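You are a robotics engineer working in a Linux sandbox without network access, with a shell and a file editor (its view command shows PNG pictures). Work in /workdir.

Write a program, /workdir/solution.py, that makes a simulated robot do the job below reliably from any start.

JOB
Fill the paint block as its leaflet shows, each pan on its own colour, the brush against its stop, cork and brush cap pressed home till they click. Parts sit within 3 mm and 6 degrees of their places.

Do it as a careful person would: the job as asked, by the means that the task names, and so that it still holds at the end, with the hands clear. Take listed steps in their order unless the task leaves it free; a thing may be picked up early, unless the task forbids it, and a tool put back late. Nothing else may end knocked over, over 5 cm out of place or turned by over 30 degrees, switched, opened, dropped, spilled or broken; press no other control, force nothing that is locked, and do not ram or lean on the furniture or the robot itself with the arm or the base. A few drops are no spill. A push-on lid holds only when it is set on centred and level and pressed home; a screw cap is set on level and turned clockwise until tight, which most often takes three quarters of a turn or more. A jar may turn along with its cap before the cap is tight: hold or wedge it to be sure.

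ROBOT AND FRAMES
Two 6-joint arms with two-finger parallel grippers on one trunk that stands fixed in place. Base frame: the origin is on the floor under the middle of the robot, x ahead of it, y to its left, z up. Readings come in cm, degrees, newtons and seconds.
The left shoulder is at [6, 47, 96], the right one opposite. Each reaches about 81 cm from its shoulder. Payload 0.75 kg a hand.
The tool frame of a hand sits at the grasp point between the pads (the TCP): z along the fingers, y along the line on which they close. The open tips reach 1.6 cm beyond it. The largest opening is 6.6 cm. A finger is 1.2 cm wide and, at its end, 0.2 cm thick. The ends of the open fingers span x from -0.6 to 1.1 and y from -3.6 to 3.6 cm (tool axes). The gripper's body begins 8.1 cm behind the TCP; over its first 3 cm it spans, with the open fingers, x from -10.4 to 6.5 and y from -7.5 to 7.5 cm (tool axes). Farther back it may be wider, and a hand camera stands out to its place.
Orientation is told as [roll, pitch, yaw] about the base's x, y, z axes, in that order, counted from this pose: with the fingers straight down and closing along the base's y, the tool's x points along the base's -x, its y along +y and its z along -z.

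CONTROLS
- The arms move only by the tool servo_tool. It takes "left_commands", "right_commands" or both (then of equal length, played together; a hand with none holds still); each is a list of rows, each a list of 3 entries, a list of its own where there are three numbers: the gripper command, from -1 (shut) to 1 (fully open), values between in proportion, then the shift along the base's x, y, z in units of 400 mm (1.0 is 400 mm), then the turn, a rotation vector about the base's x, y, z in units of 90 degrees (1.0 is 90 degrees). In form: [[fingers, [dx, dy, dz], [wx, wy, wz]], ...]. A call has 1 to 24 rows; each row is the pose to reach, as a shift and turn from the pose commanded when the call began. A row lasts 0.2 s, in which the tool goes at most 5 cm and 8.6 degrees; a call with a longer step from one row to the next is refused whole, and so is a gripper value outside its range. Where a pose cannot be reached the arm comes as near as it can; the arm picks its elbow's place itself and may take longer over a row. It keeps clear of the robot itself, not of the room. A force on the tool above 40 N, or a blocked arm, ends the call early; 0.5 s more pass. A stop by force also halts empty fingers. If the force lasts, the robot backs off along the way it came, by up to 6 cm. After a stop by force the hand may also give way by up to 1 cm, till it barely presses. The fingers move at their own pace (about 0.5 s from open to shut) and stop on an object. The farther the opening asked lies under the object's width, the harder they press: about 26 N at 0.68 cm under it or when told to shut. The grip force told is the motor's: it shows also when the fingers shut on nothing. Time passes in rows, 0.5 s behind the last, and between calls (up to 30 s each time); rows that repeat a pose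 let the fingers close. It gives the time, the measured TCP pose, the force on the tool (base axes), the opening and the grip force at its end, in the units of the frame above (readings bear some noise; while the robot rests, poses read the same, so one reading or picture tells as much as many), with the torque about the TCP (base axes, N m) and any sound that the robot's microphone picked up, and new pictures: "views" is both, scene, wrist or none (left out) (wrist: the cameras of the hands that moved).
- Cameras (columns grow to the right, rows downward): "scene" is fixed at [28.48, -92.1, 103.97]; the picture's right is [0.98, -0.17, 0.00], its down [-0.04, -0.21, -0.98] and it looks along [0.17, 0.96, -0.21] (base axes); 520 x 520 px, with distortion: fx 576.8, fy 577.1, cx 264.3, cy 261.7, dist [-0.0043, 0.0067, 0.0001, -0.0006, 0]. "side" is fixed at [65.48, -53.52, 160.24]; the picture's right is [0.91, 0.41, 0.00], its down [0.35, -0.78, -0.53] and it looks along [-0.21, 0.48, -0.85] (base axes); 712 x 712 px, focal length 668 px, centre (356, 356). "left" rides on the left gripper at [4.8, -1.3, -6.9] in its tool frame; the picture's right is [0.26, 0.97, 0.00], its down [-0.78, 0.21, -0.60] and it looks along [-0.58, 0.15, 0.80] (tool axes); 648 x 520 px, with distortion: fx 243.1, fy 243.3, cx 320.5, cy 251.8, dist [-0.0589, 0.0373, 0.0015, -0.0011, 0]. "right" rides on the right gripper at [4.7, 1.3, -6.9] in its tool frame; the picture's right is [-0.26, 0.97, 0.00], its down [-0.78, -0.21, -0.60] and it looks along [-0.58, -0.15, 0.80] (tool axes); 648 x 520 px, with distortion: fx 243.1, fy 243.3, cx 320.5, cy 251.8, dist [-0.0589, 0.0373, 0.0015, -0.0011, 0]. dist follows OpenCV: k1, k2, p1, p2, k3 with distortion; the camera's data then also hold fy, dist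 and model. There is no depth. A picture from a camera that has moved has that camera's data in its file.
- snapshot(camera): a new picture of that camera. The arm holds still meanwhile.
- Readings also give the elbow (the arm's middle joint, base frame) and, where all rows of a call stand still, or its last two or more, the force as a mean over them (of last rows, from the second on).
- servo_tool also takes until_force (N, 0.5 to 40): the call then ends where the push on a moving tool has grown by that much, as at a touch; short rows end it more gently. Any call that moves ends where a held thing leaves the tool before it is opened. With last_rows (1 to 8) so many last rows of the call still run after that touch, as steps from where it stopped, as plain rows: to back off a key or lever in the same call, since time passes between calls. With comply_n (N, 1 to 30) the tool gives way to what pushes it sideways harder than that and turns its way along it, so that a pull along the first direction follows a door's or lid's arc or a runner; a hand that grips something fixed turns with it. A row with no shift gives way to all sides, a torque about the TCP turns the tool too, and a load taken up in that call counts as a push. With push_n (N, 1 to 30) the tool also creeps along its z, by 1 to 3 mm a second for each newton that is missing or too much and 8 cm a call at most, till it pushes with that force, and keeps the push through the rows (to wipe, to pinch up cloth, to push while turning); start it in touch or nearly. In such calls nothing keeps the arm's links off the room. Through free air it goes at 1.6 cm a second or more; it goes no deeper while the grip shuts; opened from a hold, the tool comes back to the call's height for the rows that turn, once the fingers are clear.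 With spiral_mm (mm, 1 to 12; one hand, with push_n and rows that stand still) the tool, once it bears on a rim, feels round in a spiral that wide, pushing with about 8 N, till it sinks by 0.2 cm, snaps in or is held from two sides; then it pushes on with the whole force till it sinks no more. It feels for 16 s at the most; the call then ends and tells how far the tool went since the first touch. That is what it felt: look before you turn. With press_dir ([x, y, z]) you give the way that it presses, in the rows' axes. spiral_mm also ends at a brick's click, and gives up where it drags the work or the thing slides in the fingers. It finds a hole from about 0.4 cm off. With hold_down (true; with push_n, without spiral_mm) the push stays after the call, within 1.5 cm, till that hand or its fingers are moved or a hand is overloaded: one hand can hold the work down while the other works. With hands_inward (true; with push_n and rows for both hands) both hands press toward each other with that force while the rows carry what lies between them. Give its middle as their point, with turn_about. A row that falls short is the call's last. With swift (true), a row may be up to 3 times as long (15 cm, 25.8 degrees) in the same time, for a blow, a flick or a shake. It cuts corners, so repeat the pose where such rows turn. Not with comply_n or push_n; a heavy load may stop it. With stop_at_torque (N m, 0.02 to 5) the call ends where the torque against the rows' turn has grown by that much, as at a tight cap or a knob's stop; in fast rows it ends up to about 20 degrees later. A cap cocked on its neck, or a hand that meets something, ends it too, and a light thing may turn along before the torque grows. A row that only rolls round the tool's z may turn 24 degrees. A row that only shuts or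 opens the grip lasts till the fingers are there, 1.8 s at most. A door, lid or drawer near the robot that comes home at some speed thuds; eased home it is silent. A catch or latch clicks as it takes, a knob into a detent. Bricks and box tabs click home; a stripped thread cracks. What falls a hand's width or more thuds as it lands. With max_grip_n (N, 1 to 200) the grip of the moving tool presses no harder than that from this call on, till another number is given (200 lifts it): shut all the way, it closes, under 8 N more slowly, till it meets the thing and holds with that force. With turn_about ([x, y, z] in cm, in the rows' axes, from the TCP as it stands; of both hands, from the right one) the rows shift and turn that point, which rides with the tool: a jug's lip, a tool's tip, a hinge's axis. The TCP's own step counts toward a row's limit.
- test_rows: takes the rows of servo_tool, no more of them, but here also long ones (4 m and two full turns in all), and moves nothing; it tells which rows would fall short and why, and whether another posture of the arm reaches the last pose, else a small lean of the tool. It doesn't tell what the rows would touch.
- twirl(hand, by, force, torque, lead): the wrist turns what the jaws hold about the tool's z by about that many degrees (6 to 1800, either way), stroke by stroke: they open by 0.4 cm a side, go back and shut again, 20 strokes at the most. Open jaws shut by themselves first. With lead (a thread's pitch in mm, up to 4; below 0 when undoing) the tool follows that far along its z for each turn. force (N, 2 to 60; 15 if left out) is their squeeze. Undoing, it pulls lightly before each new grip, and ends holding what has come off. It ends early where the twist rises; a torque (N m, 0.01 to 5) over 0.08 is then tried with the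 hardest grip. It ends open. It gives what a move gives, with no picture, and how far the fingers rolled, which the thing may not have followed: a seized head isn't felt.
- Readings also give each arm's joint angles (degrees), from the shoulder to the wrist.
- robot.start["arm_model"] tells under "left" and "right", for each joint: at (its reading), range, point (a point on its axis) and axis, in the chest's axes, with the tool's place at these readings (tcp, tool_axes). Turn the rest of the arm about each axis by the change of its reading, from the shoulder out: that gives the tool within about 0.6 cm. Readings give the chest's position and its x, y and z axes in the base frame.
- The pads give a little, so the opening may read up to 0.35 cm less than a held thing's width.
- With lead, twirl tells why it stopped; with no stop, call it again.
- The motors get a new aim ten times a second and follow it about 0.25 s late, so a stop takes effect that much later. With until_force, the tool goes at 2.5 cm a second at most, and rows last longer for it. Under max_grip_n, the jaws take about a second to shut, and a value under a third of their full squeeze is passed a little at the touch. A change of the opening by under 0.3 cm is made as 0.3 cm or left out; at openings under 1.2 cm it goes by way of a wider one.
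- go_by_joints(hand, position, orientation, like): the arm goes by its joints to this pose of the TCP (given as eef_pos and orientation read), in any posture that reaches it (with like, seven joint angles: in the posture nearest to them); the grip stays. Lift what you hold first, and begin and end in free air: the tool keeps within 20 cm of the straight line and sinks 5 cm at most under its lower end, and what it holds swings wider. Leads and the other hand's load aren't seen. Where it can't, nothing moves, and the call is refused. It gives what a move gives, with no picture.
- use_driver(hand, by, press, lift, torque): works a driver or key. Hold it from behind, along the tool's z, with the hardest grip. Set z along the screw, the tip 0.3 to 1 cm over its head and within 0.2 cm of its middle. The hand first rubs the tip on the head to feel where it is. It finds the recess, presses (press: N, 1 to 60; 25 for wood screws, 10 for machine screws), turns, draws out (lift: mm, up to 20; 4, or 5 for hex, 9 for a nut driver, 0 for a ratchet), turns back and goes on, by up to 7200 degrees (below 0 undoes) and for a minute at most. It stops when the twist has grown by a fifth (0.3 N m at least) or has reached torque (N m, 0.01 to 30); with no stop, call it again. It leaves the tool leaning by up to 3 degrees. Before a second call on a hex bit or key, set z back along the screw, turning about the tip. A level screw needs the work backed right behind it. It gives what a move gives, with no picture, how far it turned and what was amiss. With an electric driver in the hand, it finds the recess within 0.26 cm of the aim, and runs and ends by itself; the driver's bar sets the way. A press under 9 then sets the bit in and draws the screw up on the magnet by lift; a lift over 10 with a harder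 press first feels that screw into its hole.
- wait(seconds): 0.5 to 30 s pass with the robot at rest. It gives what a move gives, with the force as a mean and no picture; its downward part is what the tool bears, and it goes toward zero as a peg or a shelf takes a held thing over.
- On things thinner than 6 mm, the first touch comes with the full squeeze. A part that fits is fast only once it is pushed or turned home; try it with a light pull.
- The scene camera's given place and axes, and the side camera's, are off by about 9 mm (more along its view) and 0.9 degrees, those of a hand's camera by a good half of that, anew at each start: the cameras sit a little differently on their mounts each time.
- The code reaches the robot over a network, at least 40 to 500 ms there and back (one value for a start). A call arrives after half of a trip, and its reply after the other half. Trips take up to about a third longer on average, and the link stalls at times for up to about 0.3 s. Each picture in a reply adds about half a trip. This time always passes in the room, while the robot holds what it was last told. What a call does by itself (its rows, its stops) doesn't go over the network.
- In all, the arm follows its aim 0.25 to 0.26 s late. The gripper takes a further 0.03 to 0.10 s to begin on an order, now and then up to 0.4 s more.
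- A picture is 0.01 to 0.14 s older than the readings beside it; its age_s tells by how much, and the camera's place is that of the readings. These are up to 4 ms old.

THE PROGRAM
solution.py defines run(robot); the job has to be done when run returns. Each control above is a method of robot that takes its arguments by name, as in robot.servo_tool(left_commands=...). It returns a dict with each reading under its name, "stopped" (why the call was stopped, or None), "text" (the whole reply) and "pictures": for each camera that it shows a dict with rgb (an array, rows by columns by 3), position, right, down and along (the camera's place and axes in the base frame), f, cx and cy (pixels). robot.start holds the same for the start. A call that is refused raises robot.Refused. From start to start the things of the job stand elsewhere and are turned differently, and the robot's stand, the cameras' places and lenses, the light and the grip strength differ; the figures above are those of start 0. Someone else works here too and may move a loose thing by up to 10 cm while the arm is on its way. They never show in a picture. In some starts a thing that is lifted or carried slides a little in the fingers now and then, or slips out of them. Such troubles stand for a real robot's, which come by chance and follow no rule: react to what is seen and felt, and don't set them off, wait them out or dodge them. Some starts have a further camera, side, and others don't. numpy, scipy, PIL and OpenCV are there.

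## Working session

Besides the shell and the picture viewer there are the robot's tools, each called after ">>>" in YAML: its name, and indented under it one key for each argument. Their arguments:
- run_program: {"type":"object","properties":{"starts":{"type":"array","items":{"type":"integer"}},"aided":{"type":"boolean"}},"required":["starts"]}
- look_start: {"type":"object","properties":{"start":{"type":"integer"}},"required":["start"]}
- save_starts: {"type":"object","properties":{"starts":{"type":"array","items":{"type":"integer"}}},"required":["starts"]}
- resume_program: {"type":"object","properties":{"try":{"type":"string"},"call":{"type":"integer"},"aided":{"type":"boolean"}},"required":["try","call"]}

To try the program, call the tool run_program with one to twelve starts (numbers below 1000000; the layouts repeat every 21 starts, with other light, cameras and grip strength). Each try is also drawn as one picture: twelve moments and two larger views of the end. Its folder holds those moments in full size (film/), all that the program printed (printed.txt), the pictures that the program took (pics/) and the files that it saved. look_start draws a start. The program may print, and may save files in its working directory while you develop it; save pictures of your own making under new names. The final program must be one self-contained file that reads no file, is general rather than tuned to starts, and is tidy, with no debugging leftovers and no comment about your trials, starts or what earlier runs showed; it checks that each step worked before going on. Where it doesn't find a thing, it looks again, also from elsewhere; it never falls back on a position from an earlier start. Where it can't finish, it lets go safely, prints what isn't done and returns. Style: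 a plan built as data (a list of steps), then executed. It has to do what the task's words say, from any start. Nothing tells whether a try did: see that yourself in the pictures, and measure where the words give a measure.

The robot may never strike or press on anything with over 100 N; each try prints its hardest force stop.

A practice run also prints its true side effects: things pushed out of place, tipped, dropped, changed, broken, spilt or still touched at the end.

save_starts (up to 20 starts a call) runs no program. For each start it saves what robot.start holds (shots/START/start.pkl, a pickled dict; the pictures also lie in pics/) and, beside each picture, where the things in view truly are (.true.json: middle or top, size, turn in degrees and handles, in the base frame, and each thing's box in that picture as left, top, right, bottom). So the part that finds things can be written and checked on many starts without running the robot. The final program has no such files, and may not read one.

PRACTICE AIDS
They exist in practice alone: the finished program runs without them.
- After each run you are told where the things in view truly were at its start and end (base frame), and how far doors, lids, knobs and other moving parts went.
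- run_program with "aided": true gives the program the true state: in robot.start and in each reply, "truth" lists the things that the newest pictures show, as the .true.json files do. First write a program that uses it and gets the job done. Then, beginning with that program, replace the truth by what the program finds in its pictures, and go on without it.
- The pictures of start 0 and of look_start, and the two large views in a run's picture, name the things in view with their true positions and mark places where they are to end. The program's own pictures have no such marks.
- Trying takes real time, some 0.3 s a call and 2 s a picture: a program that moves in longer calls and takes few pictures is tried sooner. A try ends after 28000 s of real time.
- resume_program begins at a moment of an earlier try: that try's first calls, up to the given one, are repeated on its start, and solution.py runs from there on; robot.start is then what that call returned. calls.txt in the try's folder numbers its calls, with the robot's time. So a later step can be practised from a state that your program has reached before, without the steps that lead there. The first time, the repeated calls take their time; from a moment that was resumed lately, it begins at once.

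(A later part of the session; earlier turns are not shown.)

```bash
cd /workdir && ls && wc -l src/*.py && cat dev_log.py && cat src/k_job.py src/l_run.py
```

```text
a.png
b.png
base.py
build.py
c.png
dev.py
dev_log.py
e1.py
e10.py
e11.py
e2.py
e3.py
e4.py
e5.py
e6.py
e7.py
e8.py
e9.py
ed.py
g1.py
g2.py
g3.py
g4.py
g5.py
g6.py
g7.py
g8.py
kv.py
lib.py
m1.py
m2.py
m3.py
m4.py
m5.py
m6.py
m7.py
m8.py
maps.py
mont.py
my
pics
q1.py
q10.py
q11.py
q12.py
q13.py
q14.py
q15.py
q16.py
q17.py
q18.py
q19.py
q2.py
q3.py
q4.py
q5.py
q6.py
q7.py
q8.py
q9.py
rp.py
runs
shots
solution.py
src
src_v0
src_v1
start0
sv.py
t1.py
t10.py
t11.py
t2.py
t3.py
t4.py
t5.py
t5b.py
t6.py
t7.py
t8.py
t9.py
v1.py
v2.py
v3.py
v4.py
v5.py
v6.py
v7.py
x1.py
x2.py
x3.py
x4.py
x5.py
x6.py
x7.py
x_cap.py
xcommon.py
    95 src/a_geometry.py
    45 src/b_kit.py
   312 src/c_vision.py
   252 src/d_arm.py
    87 src/e_sight.py
   241 src/f_finding.py
    96 src/g_bench.py
   261 src/h_scene.py
   237 src/i_hands.py
   141 src/j_block.py
   262 src/k_job.py
    41 src/l_run.py
  2070 total
# development wrapper: logs and saves data
import pickle,time,sys
np.set_printoptions(precision=2,suppress=True,linewidth=200)
def dg(x): return np.r_[x[:3],np.degrees(x[3:])]
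LOGF=open('dev.txt','w');KEEP=[];NC=[0]
def log(*a): print(f'[{NC[0]}]',*a,file=LOGF,flush=True)
def _wrap(owner,name,after):
    f=getattr(owner,name) if not isinstance(owner,dict) else owner[name]
    def g(*a,**k):
        r=f(*a,**k);after(r,*a,**k);return r
    if isinstance(owner,dict):owner[name]=g
    else:setattr(owner,name,g)
G=globals()
def _note(r,arm,reply,aim):
    if getattr(_note,'last',None) is not reply:NC[0]+=1
    _note.last=reply
    ls=[l for l in reply['text'].split('\n') if not l.startswith(('t:','left_','right_','chest','right joints','left joints','truth')) and l.strip()]
    ls=[l for l in ls if not l.startswith('stops so far')]
    if ls or reply['stopped']:log('   note',ls,reply['stopped'])
_wrap(Arm,'note',_note)
def _keep(tag,view,**kw):
    KEEP.append(dict(tag=tag,n=NC[0],pic=dict(rgb=view.rgb.astype(np.uint8),f=view.focal[0],fy=view.focal[1],cx=view.centre[0],cy=view.centre[1],dist=view.dist,right=view.pose[:3,0],down=view.pose[:3,1],along=view.pose[:3,2],position=view.pose[:3,3]),hidden=np.packbits(view.hidden),cloth=getattr(view,'cloth',None),tool=view.tool,**kw))
_wrap(G,'fit_seated',lambda r,v,n,p:(log('   seated?',n,f'{r.share:.2f} {r.merit:.2f}',dg(gap(p,r.world))),_keep('seated',v,name=n,pose=p,fit=r.world)))
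_wrap(G,'fit_block',lambda r,v,b,*a,**k:log('   block',v.arm.side,f'{r.share:.2f}/{r.loose_share:.2f}',r.sought,dg(gap(b,v.pose@r.pose))) if a else None)
def _mouth(r,view,pose):
    face=colour_at(view,carry(pose,0.25*ring(8)[:,[2,0,1]]-2.1*AHEAD));side=colour_at(view,carry(pose,strip(-1.5,1.5)))
    log('   mouth',r,face,side,pose[:3,3],np.degrees(heading(pose[:3,0])));_keep('mouth',view,pose=pose,result=r)
_wrap(G,'shows_mouth',_mouth)
_fp=fit_part
def fit_part(view,name,pose,*a,**k):
    r=_fp(view,name,pose,*a,**k);c=sys._getframe(1).f_code.co_name
    if c in('feel','face_bristles'):
        d=gap(pose,r.world);log('  ',c,name,f'{r.share:.2f}',dg(np.r_[pose[:3,:3].T@d[:3],pose[:3,:3].T@d[3:]]))
        if r.share<.7 or name in RODS:_keep(c,view,name=name,pose=pose,fit=r.world)
    return r
_fl=fit_lying
def fit_lying(view,name,pose,sweep):
    r=_fl(view,name,pose,sweep)
    if sys._getframe(1).f_code.co_name=='sight':
        log('   sight',name,f'{r.share:.2f} {r.merit:.2f}',r.world[:3,3],dg(gap(pose,r.world)))
        if r.merit<.45:_keep('sight',view,name=name,pose=pose,fit=r.world)
    return r
_pk=Hands.pick
def _pick(s,arm,name,pose,hold):
    log('pick',name,arm.side,'at',pose[:3,3],'lean',round(np.degrees(tilt(hold@frame(FINGERS_DOWN)))),'swerve',round(np.degrees(wrap(heading(pose[:3,0])-arm.bearing(pose[:3,3])))))
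    r=_pk(s,arm,name,pose,hold);log('   picked',r,arm.reading('grip_width'),dg(gap(inv(hold),arm.held)) if r else '');return r
Hands.pick=_pick
_wrap(Hands,'put_down',lambda r,s,arm,spot:log('   put down'))
_wrap(Scene,'lose',lambda r,s,n:log('   LOST',n))
_wrap(Scene,'recognise',lambda r,s,v:(log('   recognise; still lost',list(s.lost)),[_keep('search',x,lost=list(s.lost)) for x in v]))
_wrap(Scene,'find_block',lambda r,s,a:log('   FOUND BLOCK',s.survey.place))
_wrap(Dragging,'best_route',lambda r,s:log('route',(r[0]*[1,1,57.3]).round(1).tolist(),r[1]))
_wrap(Dragging,'best_stroke',lambda r,s,g:log('stroke',r[0].side,r[1][:3,3],'lean',round(np.degrees(tilt(r[1]@frame(FINGERS_DOWN)))),r[2].round(1),r[3]*[1,1,57.3]))
_gd=Job.guide
def _guide(s,arm,seat,moves,*a,**k):
    out=[]
    for m in moves:
        _gd(s,arm,seat,[m],*a,**k);out.append(f"{(inv(seat)@arm.pose@arm.held)[:3,3]} F{np.round(arm.reading('contact_force')).astype(int)}")
    log('   guide swerve',round(np.degrees(wrap(heading(seat[:3,0])-arm.bearing(seat[:3,3])))),' | '.join(out))
Job.guide=_guide
_wrap(G,'press',lambda r,f,*a:log('   press',[(a.side,v.round(0),carry(a.pose,TIP),a.reading('contact_force')) for a,v in f.items()]))
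_wrap(Survey,'update',lambda r,s,v,f,*a:log('   chi',round(s.chi),r,s.place*[1,1,57.3]) if s.chi>20 else None)
_wrap(Job,'face_bristles',lambda r,s,arm,home:log('   faced tip',r,'mouth',carry(inv(home)@arm.pose@arm.held,CAP_MOUTH)))
_wrap(Job,'thread',lambda r,s,arm,home,tip:log('   threaded',dg(gap(np.eye(4),inv(home)@arm.pose@arm.held))))
_wrap(Job,'push_on',lambda r,s,arm,home:log('   pushed',dg(gap(np.eye(4),inv(home)@arm.pose@arm.held))))
_wrap(Job,'inspect',lambda r,s,arm,n:log('   inspect',n,dg(gap(np.eye(4),r))))
MOVES=[]
_fo=Arm.follow
def _follow(arm,path,*a,**k):
    rec=dict(n=NC[0],side=arm.side,by=[sys._getframe(i).f_code.co_name for i in(1,2,3)],q0=arm.joints,aim0=arm.aim,sag=arm.drift.copy(),path=np.array(path),part=arm.part)
    _fo(arm,path,*a,**k);rec.update(q=arm.joints,aim=arm.aim,F=arm.reading('contact_force'),t=arm.reply['t']);MOVES.append(rec)
Arm.follow=_follow
_at=attempt
def attempt(robot,title,action,*a):
    log('==',title,'t',round(time.process_time()))
    def act(*a):
        if a:attempt.job=a[0]
        try:action(*a)
        except Exception as e:
            import traceback;log('TROUBLE',e,[f.name for f in traceback.extract_tb(e.__traceback__)]);raise
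    r=_at(robot,title,act,*a)
    if title.startswith('look over') and r:
        j=a[0];log('block',j.survey.place*[1,1,57.3],'front',j.bench.front,{n:p[:2,3].round(1).tolist() for n,p in j.loose.items()},list(j.lost))
        pickle.dump((j.survey.place,j.loose,j.bench.__dict__,[x.errors for x in j.arms],robot.start),open('state.pkl','wb'))
    return r
_run=run
def run(robot):
    try:_run(robot)
    finally:
        j=attempt.job;log('end block',j.survey.place*[1,1,57.3] if j.survey else None);pickle.dump(KEEP,open('keep.pkl','wb'));pickle.dump(MOVES,open('moves.pkl','wb'))
# ---------------------------------------------------------------- the steps of the job

def way_in(name):
    """A round part's way home in three moves, each a list of (ahead, up, tipped in degrees) from its home.

    It comes tipped, so that its low edge dips into the well and is led to the middle by the well's far wall.
    """
    if name == "cork":
        return [(-0.1, 1.36, 5)], [(-0.1 + 0.02 * k, 1.36 - 0.2 * k, 5) for k in range(1, 6)], [(0, -0.04, 0)]
    low = 0.1 * SIZES[name][0]
    slide = zip(np.interp(range(9), [0, 3, 8], [-0.3, -0.28, 0.12]), np.interp(range(9), [0, 3, 8], [0.9 + low, 0.65, 0.25]))
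    return [(-0.3, 1.0 + low, 6)], [(x, z, 6) for x, z in slide], [(-0.1 if name == "pot" else 0, 0.05, 0)]


def offset(ahead, up, tipped=0, aside=0):
    return frame(turn(LEFT * np.radians(tipped)), (ahead, aside, up))


def lies_home(miss):
    ends = carry(miss, [BRUSH_TIP, -BRUSH_TIP]) - [BRUSH_TIP, -BRUSH_TIP]
    return -0.6 < miss[0, 3] < 0.2 and abs(miss[1, 3]) < 0.3 and abs(ends[:, 1]).max() < 0.5 and ends[:, 2].max() < 0.52


class Job(Dragging):
    """The steps. One whose result already holds does nothing."""

    corked = capped = False                             # whether the cork and the cap have clicked

    def bring(self, arm, over):
        """Carries the held part to a pose near its home and looks at both. Gives its home as seen from there."""
        name = arm.part
        for _ in range(3):
            home, relief, reserve = self.berth(name)
            pose = way_to(arm, name, home, inv(arm.held), relief - 0.2, reserve - 1.25)[1]
            if pose is None:
                raise Trouble(f"the {name} can't be put home as it is held")
            seat = inv(self.block) @ pose
            self.travel(arm, pose @ over @ inv(arm.held), look=True)
            view = self.look(arm)
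            if not self.feel(view):
                raise Trouble(f"the {name} sits badly in the fingers")
            if view.block is None:
                self.find_block(arm)
            elif norm(gap(arm.pose @ arm.held, view.block @ seat @ over)[:3]) < 1.2:
                return view.block @ seat
        raise Trouble(f"the {name} doesn't come over its place")

    def guide(self, arm, home, moves, free=False):
        """Leads the held part through poses near its home, one call for each list of them."""
        for move in moves:
            tools = [home @ offset(*point) @ inv(arm.held) for point in move]
            arm.follow(arm.line(tools[0], 0.3) if len(tools) == 1 else arm.through(tools), free=free)

    def insert(self, name):
        """Fetches a round part and lets go of it in its place."""
        arm = self.fetch(name)
        moves = way_in(name)
        home = self.bring(arm, offset(0, moves[0][0][1] + 0.9, moves[0][0][2]))
        self.guide(arm, home, moves[:1], free=True)
        self.guide(arm, home, moves[1:])
        self.let_go(arm)
        return arm

    def inspect(self, arm, name):
        """How a part sits: its pose relative to its home, from the picture just taken or else from a new one."""
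        self.loose[name] = self.home(name)
        self.lost.pop(name, None)
        view = self.look(arm)
        if view.block is None:
            self.find_block(arm)
            self.loose[name] = self.home(name)
            self.view_from(arm, middle(name, self.home(name)), 7)
            view = self.look(arm)
        home = (self.block if view.block is None else view.block) @ HOMES[name]
        fit = fit_seated(view, name, home)
        if fit.merit < 0.3:
            self.lose(name)
            raise Trouble(f"the {name} is not in its place")
        self.loose[name] = fit.world
        return inv(home) @ fit.world

    def settle_in(self, name):
        self.seated.add(name)
        del self.loose[name]

    def touch(self, arm, point, alone=True, lean=10):
        """Brings the shut fingertips down to a point."""
        ways = [(pitch, side) for pitch in range(lean - 6, 42, 3) for side in range(-60, 61, 20)]
        tools = np.array([tool_at(point, arm.bearing(point) + np.radians(side), np.radians(pitch)) for pitch, side in ways])
        best = cheapest(arm, tools, abs(np.array(ways) - (lean, 0)) @ (1, 0.3), self.relief() - 0.8, 0, 0.5)[1]
        if best is None:
            raise Trouble(f"the {arm.side} fingertips can't get there")
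        arm.width = 0
        self.travel(arm, shifted(tools[best], UP * 1.5), alone)
        arm.descend(tools[best], 0.7)

    def seat(self, name):
        """A pan, the dish or the pot goes into its well; if it sticks aslant, its high side is pushed down."""
        if name in self.seated:
            return
        radius, height = SIZES[name]
        arm = self.insert(name)
        for pushes_left in (2, 1, 0):
            miss = self.inspect(arm, name)
            if is_home(miss):
                return self.settle_in(name)
            if not pushes_left or tilt(miss) < 0.04:
                raise Trouble(f"the {name} doesn't sit in its well")
            pose = self.loose[name]
            high = -unit(pose[:3, 2] * (1, 1, 0))
            self.touch(arm, carry(pose, UP * height) + high * (radius / 2 if name in PAINT else radius - 0.15))
            arm.move(shifted(arm.pose, -0.6 * UP - 0.4 * high), 0.2, free=False)
            arm.lift(1.5)
            arm.width = open_for(name)
            arm.lift(1.5, look=True)

    def cork(self):
        """The cork is set on the pot and pressed till it clicks."""
        if "cork" in self.seated:
            return
        if self.corked:
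            arm = self.nearest_arm(self.home("cork")[:3, 3])
        else:
            for each in self.arms:
                each.clicked = False
            arm = self.insert("cork")
            self.inspect(arm, "cork")
        for _ in range(2):
            pose = self.loose.get("cork", self.home("cork"))
            self.touch(arm, carry(pose, UP * (SIZES["cork"][1] - 0.1)) - pose[:3, 2] * (1, 1, 0) * 5)
            for force in (6, 11, 16, 22, 28):
                press({arm: -UP * force})
                self.corked |= arm.clicked
                if self.corked:
                    break
            press({arm: np.zeros(3)})
            arm.lift(1.5)
            arm.width = open_for("cork")
            arm.lift(2.0, look=True)
            if is_home(self.inspect(arm, "cork")) and self.corked:
                return self.settle_in("cork")
        raise Trouble("the cork doesn't click home")

    def lay(self, name):
        """The brush is laid between its pegs and slid against its stop."""
        if name not in self.loose and name not in self.lost:
            return
        if name in self.loose and lies_home(inv(self.home(name)) @ self.loose[name]):
            self.look_at(self.right, name)
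            if lies_home(self.inspect(self.right, name)):
                return self.settle_in(name)
        arm = self.fetch(name)
        home = self.bring(arm, offset(0.6, 1.8))
        arm.reach(home @ offset(0.6, 0.85) @ inv(arm.held), 0.3, 0.22, 3)
        self.guide(arm, home, [[(0.6, 0.15)], [(-0.35, 0.15)], [(-0.35, -0.05)]])
        self.let_go(arm)
        if not lies_home(self.inspect(arm, name)):
            raise Trouble(f"the {name} doesn't lie against its stop")
        self.settle_in(name)

    def face_bristles(self, arm, home):
        """Brings the cap's mouth in front of the brush's tip, by sight. Gives the tip's place from the cap's home."""
        brush = home @ inv(HOMES["cap"]) @ HOMES["brush"]
        tip = carry(inv(home) @ brush, BRUSH_TIP)
        for look, height in enumerate([1.2] + [0.12] * 6):
            arm.move(home @ offset(tip[0] + 2.7, height, 0, tip[1]) @ inv(arm.held), 0.4, look=True)
            view = hand_view(arm)
            fit = fit_part(view, "brush", brush, [0.3, 0.4, 0.05], [0.01, 0.3, 2], [0.6, 0.7, 0],
                           outline=bristle_outline)
            if fit.share > 0.7 and fit.sought > 16:
                tip = carry(inv(home) @ fit.world, BRUSH_TIP)
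            elif look == 0:
                break
            felt, miss = self.feel(view), carry(inv(home) @ arm.pose @ arm.held, CAP_MOUTH) - tip
            if felt and abs(miss[1]) < 0.17 and -0.1 < miss[2] < 0.28:
                return tip
        raise Trouble("the cap doesn't come in front of the bristles")

    def thread(self):
        """The cap takes the bristles in, is lifted over the pegs and left to roll in between them."""
        if "brush" not in self.seated:
            return
        arm = self.fetch("cap")
        home = self.bring(arm, offset(0, 3, 0, 1))
        self.mouth_known = False
        self.unseat("brush")
        x, y, _ = self.face_bristles(arm, home) + 1.55 * AHEAD
        self.guide(arm, home, [[(x, 0.05, 0, y)], [(x - 0.05, 0.7, 0, y / 2)], [(1.8, 0.7)]], free=True)
        self.guide(arm, home, [[(1.7, 0.1)]])
        self.release(arm, 1.0)
        arm.lift(2.5)
        self.seated.add(CAPPED)
        del self.loose["cap"], self.loose["brush"]

    def cap_on_bristles(self, arm):
        """Looks whether the cap lies in line with the brush. Gives its home, and how far it still is from there."""
        self.look_at(arm, "cap", 2.5)
        view = self.look(arm)
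        home = (self.block if view.block is None else view.block) @ HOMES["cap"]
        fit = fit_part(view, "cap", home @ offset(1.2, 0), [1.5, 0.3, 0.1], [0.01, 0.7, 3], [1.6, 0.5, 0])
        miss = (inv(home) @ fit.world)[:3, 3]
        if fit.share * colour_merit(view, "cap", fit.world) < 0.4 or not -0.5 < miss[0] < 2.5 or abs(miss[1]) > 0.6:
            self.seated.remove(CAPPED)
            self.loose["brush"], self.lost["cap"] = self.home("brush"), fit.world
            raise Trouble("the cap doesn't lie between its pegs")
        return shifted(home, home[:3, 1] * miss[1] / 2), miss[0]

    def press_cap(self):
        """The cap is held low by its closed end and pressed on till it clicks, while the left hand holds the block."""
        if self.capped:
            return
        arm, inward, across = self.right, -self.block[:3, 0], self.block[:3, 1]
        home, way = self.cap_on_bristles(arm)
        self.touch(self.left, carry(self.block, STEADY), alone=False, lean=30)
        arm.descend(home @ offset(way + 0.2, -0.08) @ holds_for("cap", STEEPEST)[0][1], 0.8)
        arm.grip(0)
        arm.clicked, start = False, carry(arm.pose, TIP)
        anchors = {self.left: self.left.joints, arm: arm.line(shifted(arm.pose, way / 2 * inward), 1.0)[-1]}
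        for force in range(0, 22, 3):
            if not spans(arm, "cap"):
                break
            press({arm: force * (inward + 0.2 * across) - 4 * UP, self.left: -15 * UP - force * inward}, anchors)
            if arm.clicked or norm(carry(arm.pose, TIP) - start - way * inward) > max(way + 0.3, 1.0):
                break
        self.capped = arm.clicked
        press({arm: -2 * UP, self.left: -10 * UP})
        arm.grip(diameter("cap") + 1.3)
        arm.lift(3.5)
        press({self.left: np.zeros(3)})
        self.left.lift(4)
        if not self.capped:
            raise Trouble("the cap doesn't click home")
        self.unseat(CAPPED)

    def look_at(self, arm, name, height=5.0):
        """Takes a close picture of a part's home."""
        arm.width = open_for(name)
        if name in RODS:
            hold = holds_for(name, STEEPEST)[0][1]
            self.travel(arm, shifted(self.home(name) @ hold, UP * height), look=True)
        else:
            self.view_from(arm, middle(name, self.home(name)), height)

    def check(self):
        """A last look at all the parts; one that is not home after all is left to be done again."""
        self.right.width = OPEN
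        self.view_from(self.right, self.block[:3, 3], 10)
        view = self.look(self.right)
        for name in sorted(self.seated - {"pot", CAPPED}):
            home = (self.block if view.block is None else view.block) @ HOMES[name]
            fit = fit_seated(view, name, home)
            if fit.merit < 0.3 or not is_home(inv(home) @ fit.world):
                arm = self.nearest_arm(home[:3, 3])
                self.look_at(arm, name)
                self.unseat(name)
                if not is_home(self.inspect(arm, name)):
                    raise Trouble(f"the {name} has come out of its place")
                self.settle_in(name)

    def withdraw(self):
        for arm in self.arms:
            self.park(arm)
# ---------------------------------------------------------------- the plan

PLAN = [("look over the table", Job.look_over),
        ("draw the block near", Job.draw_block_near),
        *[(f"seat the {name} pan", Job.seat, name) for name in PAINT],
        ("seat the dish", Job.seat, "dish"),
        ("seat the pot", Job.seat, "pot"),
        ("cork the pot", Job.cork),
        ("lay the brush against its stop", Job.lay, "brush"),
        ("lead the cap over the bristles", Job.thread),
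        ("press the cap home", Job.press_cap),
        ("see that the capped brush lies against its stop", Job.lay, CAPPED),
        ("check the filled block", Job.check)]
ATTEMPTS = 4


def attempt(robot, title, action, *arguments):
    """Runs an action and tells whether it went through."""
    try:
        action(*arguments)
        return True
    except (Trouble, robot.Refused) as trouble:
        print(f"{title}: {trouble}")
        return False


def run(robot):
    """Works through the plan; after a trouble it makes safe and takes the plan from the top again."""
    job, troubles, step = Job(robot), [0] * len(PLAN), 0
    while step < len(PLAN):
        title, action, *arguments = PLAN[step]
        if attempt(robot, title, action, job, *arguments):
            step += 1
            continue
        attempt(robot, "make safe", job.recover)
        troubles[step] += 1
        if troubles[step] == ATTEMPTS:
            break
        step = 0
    attempt(robot, "withdraw", job.withdraw)
    print("not done: " + "; ".join(entry[0] for entry in PLAN[step:]) if PLAN[step:] else "the paint block is filled")
```

```bash
cd /workdir && cat src/a_geometry.py src/b_kit.py src/d_arm.py src/e_sight.py
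```

```text
import copy

import cv2
import numpy as np
from scipy.linalg import block_diag
from scipy.optimize import linear_sum_assignment
from scipy.spatial.transform import Rotation

inv = np.linalg.inv
norm = np.linalg.norm
AHEAD, LEFT, UP = np.eye(3)


# ---------------------------------------------------------------- geometry (cm, radians)

def unit(v):
    return np.asarray(v, float) / np.maximum(norm(v, axis=-1, keepdims=True), 1e-12)


def turn(vector):
    return cv2.Rodrigues(np.asarray(vector, float))[0]


def turn_vector(rotation):
    return Rotation.from_matrix(rotation[:3, :3]).as_rotvec()


def frame(rotation=np.eye(3), origin=(0, 0, 0)):
    pose = np.eye(4)
    pose[:3, :3] = rotation
    pose[:3, 3] = origin
    return pose


def flat(x, y, z, yaw=0.0):
    return frame(turn(UP * yaw), (x, y, z))


def shifted(poses, shift):
    return frame(origin=shift) @ poses


def carry(pose, points):
    return np.asarray(points, float) @ pose[:3, :3].T + pose[:3, 3]


def nudged(pose, step):
    """The pose after a shift and a turn about its origin, both in the parent's axes."""
    return frame(turn(step[3:]) @ pose[:3, :3], pose[:3, 3] + step[:3])


def gap(pose, other):
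    """The step that nudges `pose` onto `other`."""
    return np.r_[other[:3, 3] - pose[:3, 3], turn_vector(other[:3, :3] @ pose[:3, :3].T)]


def heading(vector):
    return np.arctan2(vector[1], vector[0])


def along(angle):
    return np.array([np.cos(angle), np.sin(angle), 0.0])


def wrap(angle):
    return (angle + np.pi) % (2 * np.pi) - np.pi


def angle_between(a, b):
    return np.arccos(np.clip(unit(a) @ unit(b), -1, 1))


def swing(a, b):
    """The smallest rotation that takes direction a to direction b."""
    return turn(unit(np.cross(a, b)) * angle_between(a, b))


def ring(count):
    angles = np.arange(count) * 2 * np.pi / count
    return np.c_[np.cos(angles), np.sin(angles), np.zeros(count)]


def box_corners(low, high):
    return np.array([[x, y, z] for x in (low[0], high[0]) for y in (low[1], high[1])
                     for z in (low[2], high[2])], float)


def upright(matrix):
    """The rotation nearest to a matrix."""
    u, _, v = np.linalg.svd(matrix)
    return u @ v


def tilt(pose):
    return angle_between(pose[:3, 2], UP)
# ---------------------------------------------------------------- the kit, as its leaflet shows it

TABLE = 74.0
BLOCK_HALF = np.array([10.0, 8.2])
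BLOCK_HEIGHT = 1.6
WELL_DEPTH = 0.7

# Colours as they look where the table's cloth looks like CLOTH.
CLOTH = np.array([160.0, 183.0, 200.0])
WOOD = np.array([250.0, 205.0, 140.0])
WHITE = np.array([280.0, 277.0, 270.0])
PAINT = {"red": (232, 83, 77), "orange": (280, 175, 105), "yellow": (280, 250, 105),
         "blue": (103, 135, 215), "purple": (146, 98, 185), "pink": (280, 197, 216),
         "black": (90, 87, 86), "brown": (159, 115, 88), "green": (114, 177, 103)}
COLOURS = dict(PAINT, cloth=CLOTH, dish=(240, 236, 226), pot=(65, 125, 116), cork=(238, 187, 112),
               brush=(146, 146, 90), ferrule=(225, 222, 220), bristles=(180, 110, 72), cap=(245, 210, 105))
DARKEST = {"cloth": 0.5, "dish": 0.6, "pot": 0.25, "brush": 0.6, "ferrule": 0.55, "bristles": 0.55, "cap": 0.4}
BRIGHTEST = {"cap": 1.7}
LENIENCE = {"ferrule": 0.5, "bristles": 0.7, "cap": 0.6}

# Round parts stand on a foot (radius, height); rods lie on their side (radius, length).
CAPPED = "capped brush"
SIZES = {**{name: (1.4, 1.6) for name in PAINT}, "dish": (2.4, 1.8), "pot": (2.0, 4.2), "cork": (2.0, 2.2),
         "brush": (0.65, 12.6), "cap": (0.65, 4.2), CAPPED: (0.65, 13.8)}
PARTS = [name for name in SIZES if name != CAPPED]
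BRUSHES, RODS = ("brush", CAPPED), ("brush", CAPPED, "cap")

# The height of a rod's axis over the table, and its doubt: the brush may lie on its rest or beside it.
LYING = {"brush": (1.15, 0.3), CAPPED: (0.65, 0.04), "cap": (0.65, 0.04)}

BRUSH_TIP, CAP_MOUTH = 6.3 * AHEAD, -2.1 * AHEAD

# Wells in the block's frame, whose origin is the middle of its top: x, y, radius.
WELLS = {name: (1.6 - 4.4 * (i % 3), 5.6 - 4.4 * (i // 3), 1.45) for i, name in enumerate(PAINT)}
WELLS.update(dish=(6.6, -1.6, 2.45), pot=(6.6, 5.0, 2.05))

# The brush's bed along the block's edge: its stop and its two pairs of pegs.
BED = -6.7
FITTINGS = [box_corners((-7.2, BED - 0.8, 0), (-6.6, BED + 0.8, 1.0))] + [
    box_corners((x - 0.3, BED - 1.1, 0), (x + 0.3, BED + 1.1, 0.62)) for x in (-4.8, 4.8)]

# Where each part belongs. The brush's x points to its tip, the cap's to its closed end.
HOMES = {name: flat(x, y, -WELL_DEPTH) for name, (x, y, _) in WELLS.items()}
HOMES.update({"cork": shifted(HOMES["pot"], UP * 3.24), "cap": flat(4.5, BED, 0.65),
              **{name: flat(-0.3, BED, 0.65) for name in BRUSHES}})
# ---------------------------------------------------------------- the arms

JOINTS = [0, 1, 3, 4, 5, 6]
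FINGERS_DOWN = np.diag([-1.0, 1.0, -1.0])

# How far each joint sags for each cm that the upper arm, the forearm and the hand stand out.
SAG = np.radians([[0, 0, 0], [0.88, 0.63, 0.16], [0, 0.43, 0.22], [0, 0, 0], [0, 0, 0.27], [0, 0, 0]]) / 30
PLAY = np.radians([0.1, 0.17, 0.35, 0.14, 0.17, 0.14])  # half of each joint's friction band, with no load
PLAY_PER_SAG = np.array([0, 0.54, 0, 0, 0, 0])
STIFFNESS = 100 * np.array([43, 265, 227, 10.4, 37.1, 10.4])    # of each joint, N cm per radian
SPAN = 60.6                                             # from the shoulder to the wrist, stretched out
WRIST, TIP = np.array([0.0, 0.0, -20.0]), np.array([0.25, 0.0, 1.6])    # in the tool's frame
OPEN = 6.6


class Trouble(Exception):
    """A step did not come out as meant."""


def tool_at(tip, bearing, pitch):
    """The tool with its fingertips at a point, leaning by `pitch` so that they point along `bearing`."""
    rotation = turn(UP * bearing) @ turn(-LEFT * pitch) @ FINGERS_DOWN
    return frame(rotation, tip - rotation @ TIP)


class Chain:
    """An arm's kinematics as its motors read them."""

    def __init__(self, start, side):
        model = start["arm_model"][side]
        chest = frame(np.array(start["chest axes"]).T, start["chest position"])
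        self.home = np.radians(model["at"])[JOINTS]
        self.range = np.radians(model["range"])[JOINTS]
        self.points = carry(chest, model["point"])[JOINTS]
        self.axes = unit(np.array(model["axis"])[JOINTS] @ chest[:3, :3].T)
        self.tool = chest @ frame(upright(np.array(model["tool_axes"]).T), model["tcp"])
        self.shoulder = self.points[1]

    def links(self, joints):
        links = [np.eye(4)]
        for axis, point, angle in zip(self.axes, self.points, joints - self.home):
            rotation = turn(axis * angle)
            links.append(links[-1] @ frame(rotation, point - rotation @ point))
        return np.array(links)

    def pose(self, joints):
        return self.links(joints)[-1] @ self.tool

    def motion(self, joints):
        """The tool's pose, and the step that it makes for each joint's turn."""
        links = self.links(joints)
        tool = links[-1] @ self.tool
        axes = np.einsum("nij,nj->ni", links[:-1, :3, :3], self.axes)
        points = np.einsum("nij,nj->ni", links[:-1, :3, :3], self.points) + links[:-1, :3, 3]
        return tool, np.hstack([np.cross(axes, tool[:3, 3] - points), axes]).T

    def lead(self, joints, ways=0):
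        """How far the aim lies from the joints when they have come to rest from turning these ways (1, -1 or 0)."""
        links = self.links(joints)
        bends = [carry(links[k], self.points[k]) for k in (1, 2, 4)] + [carry(links[-1], self.tool[:3, 3])]
        sag = SAG @ np.diff(bends, axis=0) @ np.cross(links[1][:3, :3] @ self.axes[1], UP)
        return ways * (PLAY + PLAY_PER_SAG * abs(sag)) - sag

    def solve(self, pose, joints):
        """The joint angles near `joints` that give this pose, or None."""
        for _ in range(40):
            tool, jacobian = self.motion(joints)
            step = np.linalg.lstsq(jacobian, gap(tool, pose), rcond=None)[0]
            joints = joints + step * min(1.0, 0.3 / max(abs(step).max(), 1e-9))
            if abs(step).max() < 1e-4:
                return joints
        return None

    def posture(self, pose):
        """The elbow-up joint angles for a pose, or None."""
        bearing = heading(carry(pose, WRIST) - self.shoulder)
        roll = wrap(bearing + np.pi / 2 - heading(pose[:3, 1]))
        mirror = np.sign(self.axes[0, 2])
        joints = self.solve(pose, np.array([mirror * bearing, 0.8, 1.0, 0.0, 1.1, mirror * roll]))
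        return None if joints is None else wrap(joints)

    def allows(self, joints, bend):
        """Whether the joints are within their ranges, with the wrist bent by at least so much."""
        margin = np.radians([5, 0.5, 5, 5, 5, 5])
        return (joints is not None and joints[4] > bend
                and ((self.range[:, 0] + margin < joints) & (joints < self.range[:, 1] - margin)).all())


class Arm:
    """One arm. Its poses are true ones: readings corrected by what its camera has shown."""

    def __init__(self, robot, side):
        self.robot, self.side = robot, side
        self.chain = Chain(robot.start, side)
        self.errors = np.zeros(18)                      # of the joints, at the tool, at the shoulder
        self.joints = self.chain.home
        self.aim = self.joints + 0.75 * self.chain.lead(self.joints)
        self.drift = np.zeros(6)                        # of the aim, beyond what weight and friction explain
        self.width = OPEN
        self.reply = robot.start
        self.mount = self.drawn_mount = inv(self.chain.tool) @ View(robot.start["pictures"][side]).pose
        self.cloth = CLOTH                              # as its camera last showed it
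        self.part, self.held = None, None               # what it holds, and that part's pose in the tool's frame
        self.parked = self.clicked = False

    def reading(self, name):
        return self.reply[f"{self.side}_{name}"]

    def footing(self, errors):
        shoulder = frame(origin=self.chain.shoulder)
        return nudged(shoulder, errors[12:]) @ inv(shoulder)

    def pose_at(self, joints, errors=None):
        errors = self.errors if errors is None else errors
        return self.footing(errors) @ self.chain.pose(joints + errors[:6]) @ nudged(np.eye(4), errors[6:12])

    @property
    def pose(self):
        return self.pose_at(self.joints)

    def bearing(self, point):
        return heading(point - self.chain.shoulder)

    def spare(self, poses):
        """How much farther the wrist could go with ease; under the shoulder's height, its joint ends sooner."""
        wrist = inv(nudged(np.eye(4), self.errors[6:12])) @ np.r_[WRIST, 1]
        line = (poses @ wrist)[..., :3] - self.chain.shoulder - self.errors[12:15]
        return SPAN * np.cos(np.maximum(0.23, 0.2 - np.arcsin(unit(line)[..., 2]))) - norm(line, axis=-1)

    def lean_for(self, points):
        """About how many degrees the tool has to lean outward to reach the table at these points."""
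        leans, shoulder = np.arange(0, 61, 5), self.chain.shoulder
        tools = np.array([tool_at((shoulder[0] + 66, shoulder[1], TABLE + 1.5), 0, lean) for lean in np.radians(leans)])
        return np.interp(norm(points[..., :2] - shoulder[:2], axis=-1), 66 + self.spare(tools), leans, right=90)

    def within_reach(self, pose):
        """The pose, drawn toward the shoulder as far as need be."""
        return shifted(pose, along(self.bearing(carry(pose, WRIST))) * min(0.0, self.spare(pose) + 0.5))

    def joints_for(self, pose, near=None):
        """Readings at which the tool truly has this pose, or None."""
        if self.spare(pose) < -1.3:
            return None
        bare = inv(self.footing(self.errors)) @ pose @ inv(nudged(np.eye(4), self.errors[6:12]))
        joints = self.chain.posture(bare) if near is None else self.chain.solve(bare, near + self.errors[:6])
        return joints - self.errors[:6] if self.chain.allows(joints, 0.25 if near is None else 0.12) else None

    def through(self, poses, joints=None):
        """Joint angles that lead through the poses, one after the other."""
        path = [self.joints if joints is None else joints]
        for pose in poses:
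            path.append(self.joints_for(pose, path[-1]))
            if path[-1] is None:
                raise Trouble(f"the {self.side} arm can't reach there")
        return path[1:]

    def line(self, goal, step, joints=None):
        """Joint angles along a straight line to the goal."""
        start = self.pose if joints is None else self.pose_at(joints)
        whole = gap(start, goal)
        count = int(np.ceil(max(norm(whole[:3]) / step, norm(whole[3:]) / (0.04 * step), 1)))
        return self.through([nudged(start, whole * k / count) for k in range(1, count + 1)], joints)

    def aims_for(self, path):
        """Aims that lead each joint by its friction, so that the arm itself keeps to the path."""
        aims, joints, lead = [self.aim], self.joints, self.aim - self.joints
        for goal in path:
            moves = abs(goal - joints) > np.radians(0.05)
            lead = np.where(moves, self.chain.lead(goal, np.sign(goal - joints)) + self.drift, lead)
            joints = np.where(moves, goal, joints)
            last, step = aims[-1], joints + lead - aims[-1]
            way = gap(self.chain.pose(last), self.chain.pose(last + step))
            count = int(np.ceil(max(norm(way[:3]) / 4.6, norm(way[3:]) / 0.135, 1e-3)))
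            aims += [last + step * k / count for k in range(1, count + 1)]
        return aims[1:]

    def commands(self, aims):
        origin = self.chain.pose(self.aim)
        steps = [gap(origin, self.chain.pose(aim)) for aim in aims]
        return {f"{self.side}_commands": [[float(self.width / OPEN * 2 - 1), (step[:3] / 40).tolist(),
                                           (step[3:] / (np.pi / 2)).tolist()] for step in steps]}

    def follow(self, path, rest=1, look=False, free=True):
        """Runs along joint angles, through `free` air or not, and takes a picture at the end if asked to."""
        before, aims = ([self.joints] + path)[max(len(path) - 3, 0)], self.aims_for(path)
        aims += aims[-1:] * rest
        self.parked = False
        while aims:
            batch, aims = aims[:24], aims[24:]
            reply = self.robot.servo_tool(**self.commands(batch), views="wrist" if look and not aims else "none")
            self.note(reply, batch[-1])
            if reply["stopped"]:
                raise Trouble(f"the {self.side} arm stopped: {reply['stopped']}")
        if free:
            meant = path[-1] - before
            surplus = self.aim - self.joints - self.chain.lead(self.joints, np.sign(meant))
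            self.drift += np.clip(abs(meant) / np.radians(4), 0.0, 0.12) * (surplus - self.drift)

    def note(self, reply, aim):
        self.reply = reply
        self.clicked |= any(sound in reply["text"] for sound in ("snap", "click"))
        rotation = Rotation.from_euler("xyz", self.reading("orientation"), degrees=True).as_matrix()
        rough = np.radians(self.reading("joint angles"))[JOINTS]
        fine = self.chain.solve(frame(rotation @ FINGERS_DOWN, self.reading("eef_pos")), rough)
        self.joints = rough if fine is None else fine
        if reply["stopped"] or "out of reach" in reply["text"]:
            force = np.array(self.reading("contact_force")) * (not reply["stopped"])
            aim = self.aim_to_press(-force, self.joints) - 0.25 * self.chain.lead(self.joints)
        self.aim = aim

    def move(self, goal, step, **options):
        self.follow(self.line(goal, step), **options)

    def reach(self, goal, step, tolerance, tries):
        """Moves to a pose, and tries again while the fingertips end too far off."""
        for _ in range(tries):
            self.move(goal, step)
            if norm(carry(self.pose, TIP) - carry(goal, TIP)) < tolerance:
                return

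    def descend(self, goal, pause):
        """Comes down on a pose, with a pause at a height over it to set the aim right."""
        self.reach(shifted(goal, UP * pause), 0.6, 0.4, 2)
        self.reach(goal, 0.35, 0.35, 2)

    def lift(self, height, **options):
        pose = self.pose
        first = self.line(self.within_reach(shifted(pose, UP * min(height, 1.0))), 0.5)
        self.follow(first + self.line(self.within_reach(shifted(pose, UP * height)), 1.5, first[-1]), **options)

    def grip(self, width, **options):
        """Sets the fingers and tells the opening that they come to."""
        self.width = min(width, OPEN)
        self.follow([self.joints], rest=3, free=False, **options)
        return self.reading("grip_width")

    def aim_to_press(self, force, joints):
        """The aim that lies past these joint angles by as much as a force at the fingertips bends the arm."""
        tool, jacobian = self.chain.motion(joints)
        bend = np.r_[force, np.cross(tool[:3, :3] @ TIP, force)] @ jacobian / STIFFNESS
        return joints + self.chain.lead(joints) + self.drift + bend


def press(forces, anchors=()):
    """Lets each arm press with about its force (N, base axes), from its anchor (joint angles) or from where it is."""
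    goals = {arm: arm.aim_to_press(force, dict(anchors).get(arm, arm.joints)) for arm, force in forces.items()}
    commands = {}
    for arm, goal in goals.items():
        commands.update(arm.commands([arm.aim + (goal - arm.aim) * min(1, k / 6) for k in range(1, 9)]))
    reply = next(iter(forces)).robot.servo_tool(**commands, views="none")
    for arm, goal in goals.items():
        arm.note(reply, goal)
# ---------------------------------------------------------------- seeing with the hands' cameras

# How far an arm's errors usually go; the waist makes up for part of the forearm's roll.
ERROR_SPREAD = np.diag(np.r_[np.radians([0.45, 0.4, 0.4, 3.5, 1.6, 1.8]), [0.12] * 3, np.radians([0.3, 0.3, 0.5]),
                             [0.4, 0.4, 0.2], np.radians([0.4, 0.4, 0.1])])
ERROR_SPREAD[0, 3] = -0.3 * ERROR_SPREAD[3, 3]
UNLIKELY = 150                                          # a squared miss, in usual amounts


def find_mount(arm, view):
    """Fits the place of the hand's camera to the fingers' outline."""
    expected, table = inv(arm.drawn_mount), finger_outline(arm.reading("grip_width"))
    start = best_of(view, swept(expected, np.eye(3), [1.5, 1.5, 2.2], [0.12, 0.12, 0.25]), table)
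    fit = Fit(view, lambda eye: table, expected, spread_of(np.eye(3), [0.5, 0.5, 0.7], [0.3] * 3),
              [5, 3, 2, 2], start)
    return inv(fit.pose), fit.share


def settle(view):
    """Sets a hand's picture at its true pose, as far as that is known by now."""
    view.tool = view.arm.pose_at(view.joints)
    view.pose = view.tool @ view.arm.mount


def hand_view(arm):
    """The picture that came with the arm's last reply, set at its true pose, with the fingers masked."""
    view = View(arm.reply["pictures"][arm.side])
    joints = arm.chain.solve(view.pose @ inv(arm.drawn_mount), arm.joints)
    view.arm, view.joints = arm, arm.joints if joints is None else joints
    settle(view)
    for corners in finger_corners(arm.reading("grip_width")):
        back, near, far, edge = view.project(carry(inv(arm.mount), corners))
        polygon = np.array([near + unit(back - near) * 900, near, far, far + unit(edge - far) * 900])
        cv2.fillPoly(view.hidden, [np.rint(polygon).astype(np.int32)], 1)
    view.hidden = cv2.dilate(view.hidden, np.ones((7, 7), np.uint8))
    return view


class Survey:
    """A Kalman filter over both arms' errors and the block's place (x, y, yaw)."""

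    def __init__(self, arms, place):
        self.arms, self.place = arms, np.array(place, float)
        self.covariance = block_diag(*[ERROR_SPREAD @ ERROR_SPREAD.T] * len(arms), np.diag([3, 3, 0.2]) ** 2)

    @property
    def block(self):
        return block_at(self.place)

    def loosen(self, cm):
        """The block may have been shifted by about this much."""
        self.covariance[-3:, -3:] += np.diag([cm, cm, cm / 8]) ** 2

    def update(self, view, fit, shift=0.0):
        """Takes in a fit of the block, unless it is too far from what was expected; tells which."""
        self.loosen(shift)
        arm = view.arm
        first = 18 * self.arms.index(arm)
        used = np.r_[first:first + 18, -3:0]
        prior = np.concatenate([a.errors for a in self.arms] + [self.place])
        noise = fit.covariance + np.diag([0.01] * 3 + [0.001] * 3) ** 2

        def miss(state):
            camera = arm.pose_at(view.joints, state[first:first + 18]) @ arm.mount
            return gap(fit.pose, inv(camera) @ block_at(state[-3:]))

        state = prior
        for _ in range(3):
            now, slopes = miss(state), np.zeros((6, len(state)))
            slopes[:, used] = np.array([(miss(state + 1e-4 * e) - now) / 1e-4 for e in np.eye(len(state))[used]]).T
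            surprise = -now - slopes @ (prior - state)
            weight = inv(slopes @ self.covariance @ slopes.T + noise)
            gain = self.covariance @ slopes.T @ weight
            state = prior + gain @ surprise
        self.chi = surprise @ weight @ surprise
        if surprise @ weight @ surprise > UNLIKELY:
            return False
        self.covariance = self.covariance - gain @ slopes @ self.covariance
        for each, errors in zip(self.arms, state[:-3].reshape(-1, 18)):
            each.errors = errors
        self.place = state[-3:]
        settle(view)
        return True


def block_at(place):
    return flat(place[0], place[1], TABLE + BLOCK_HEIGHT, place[2])
```

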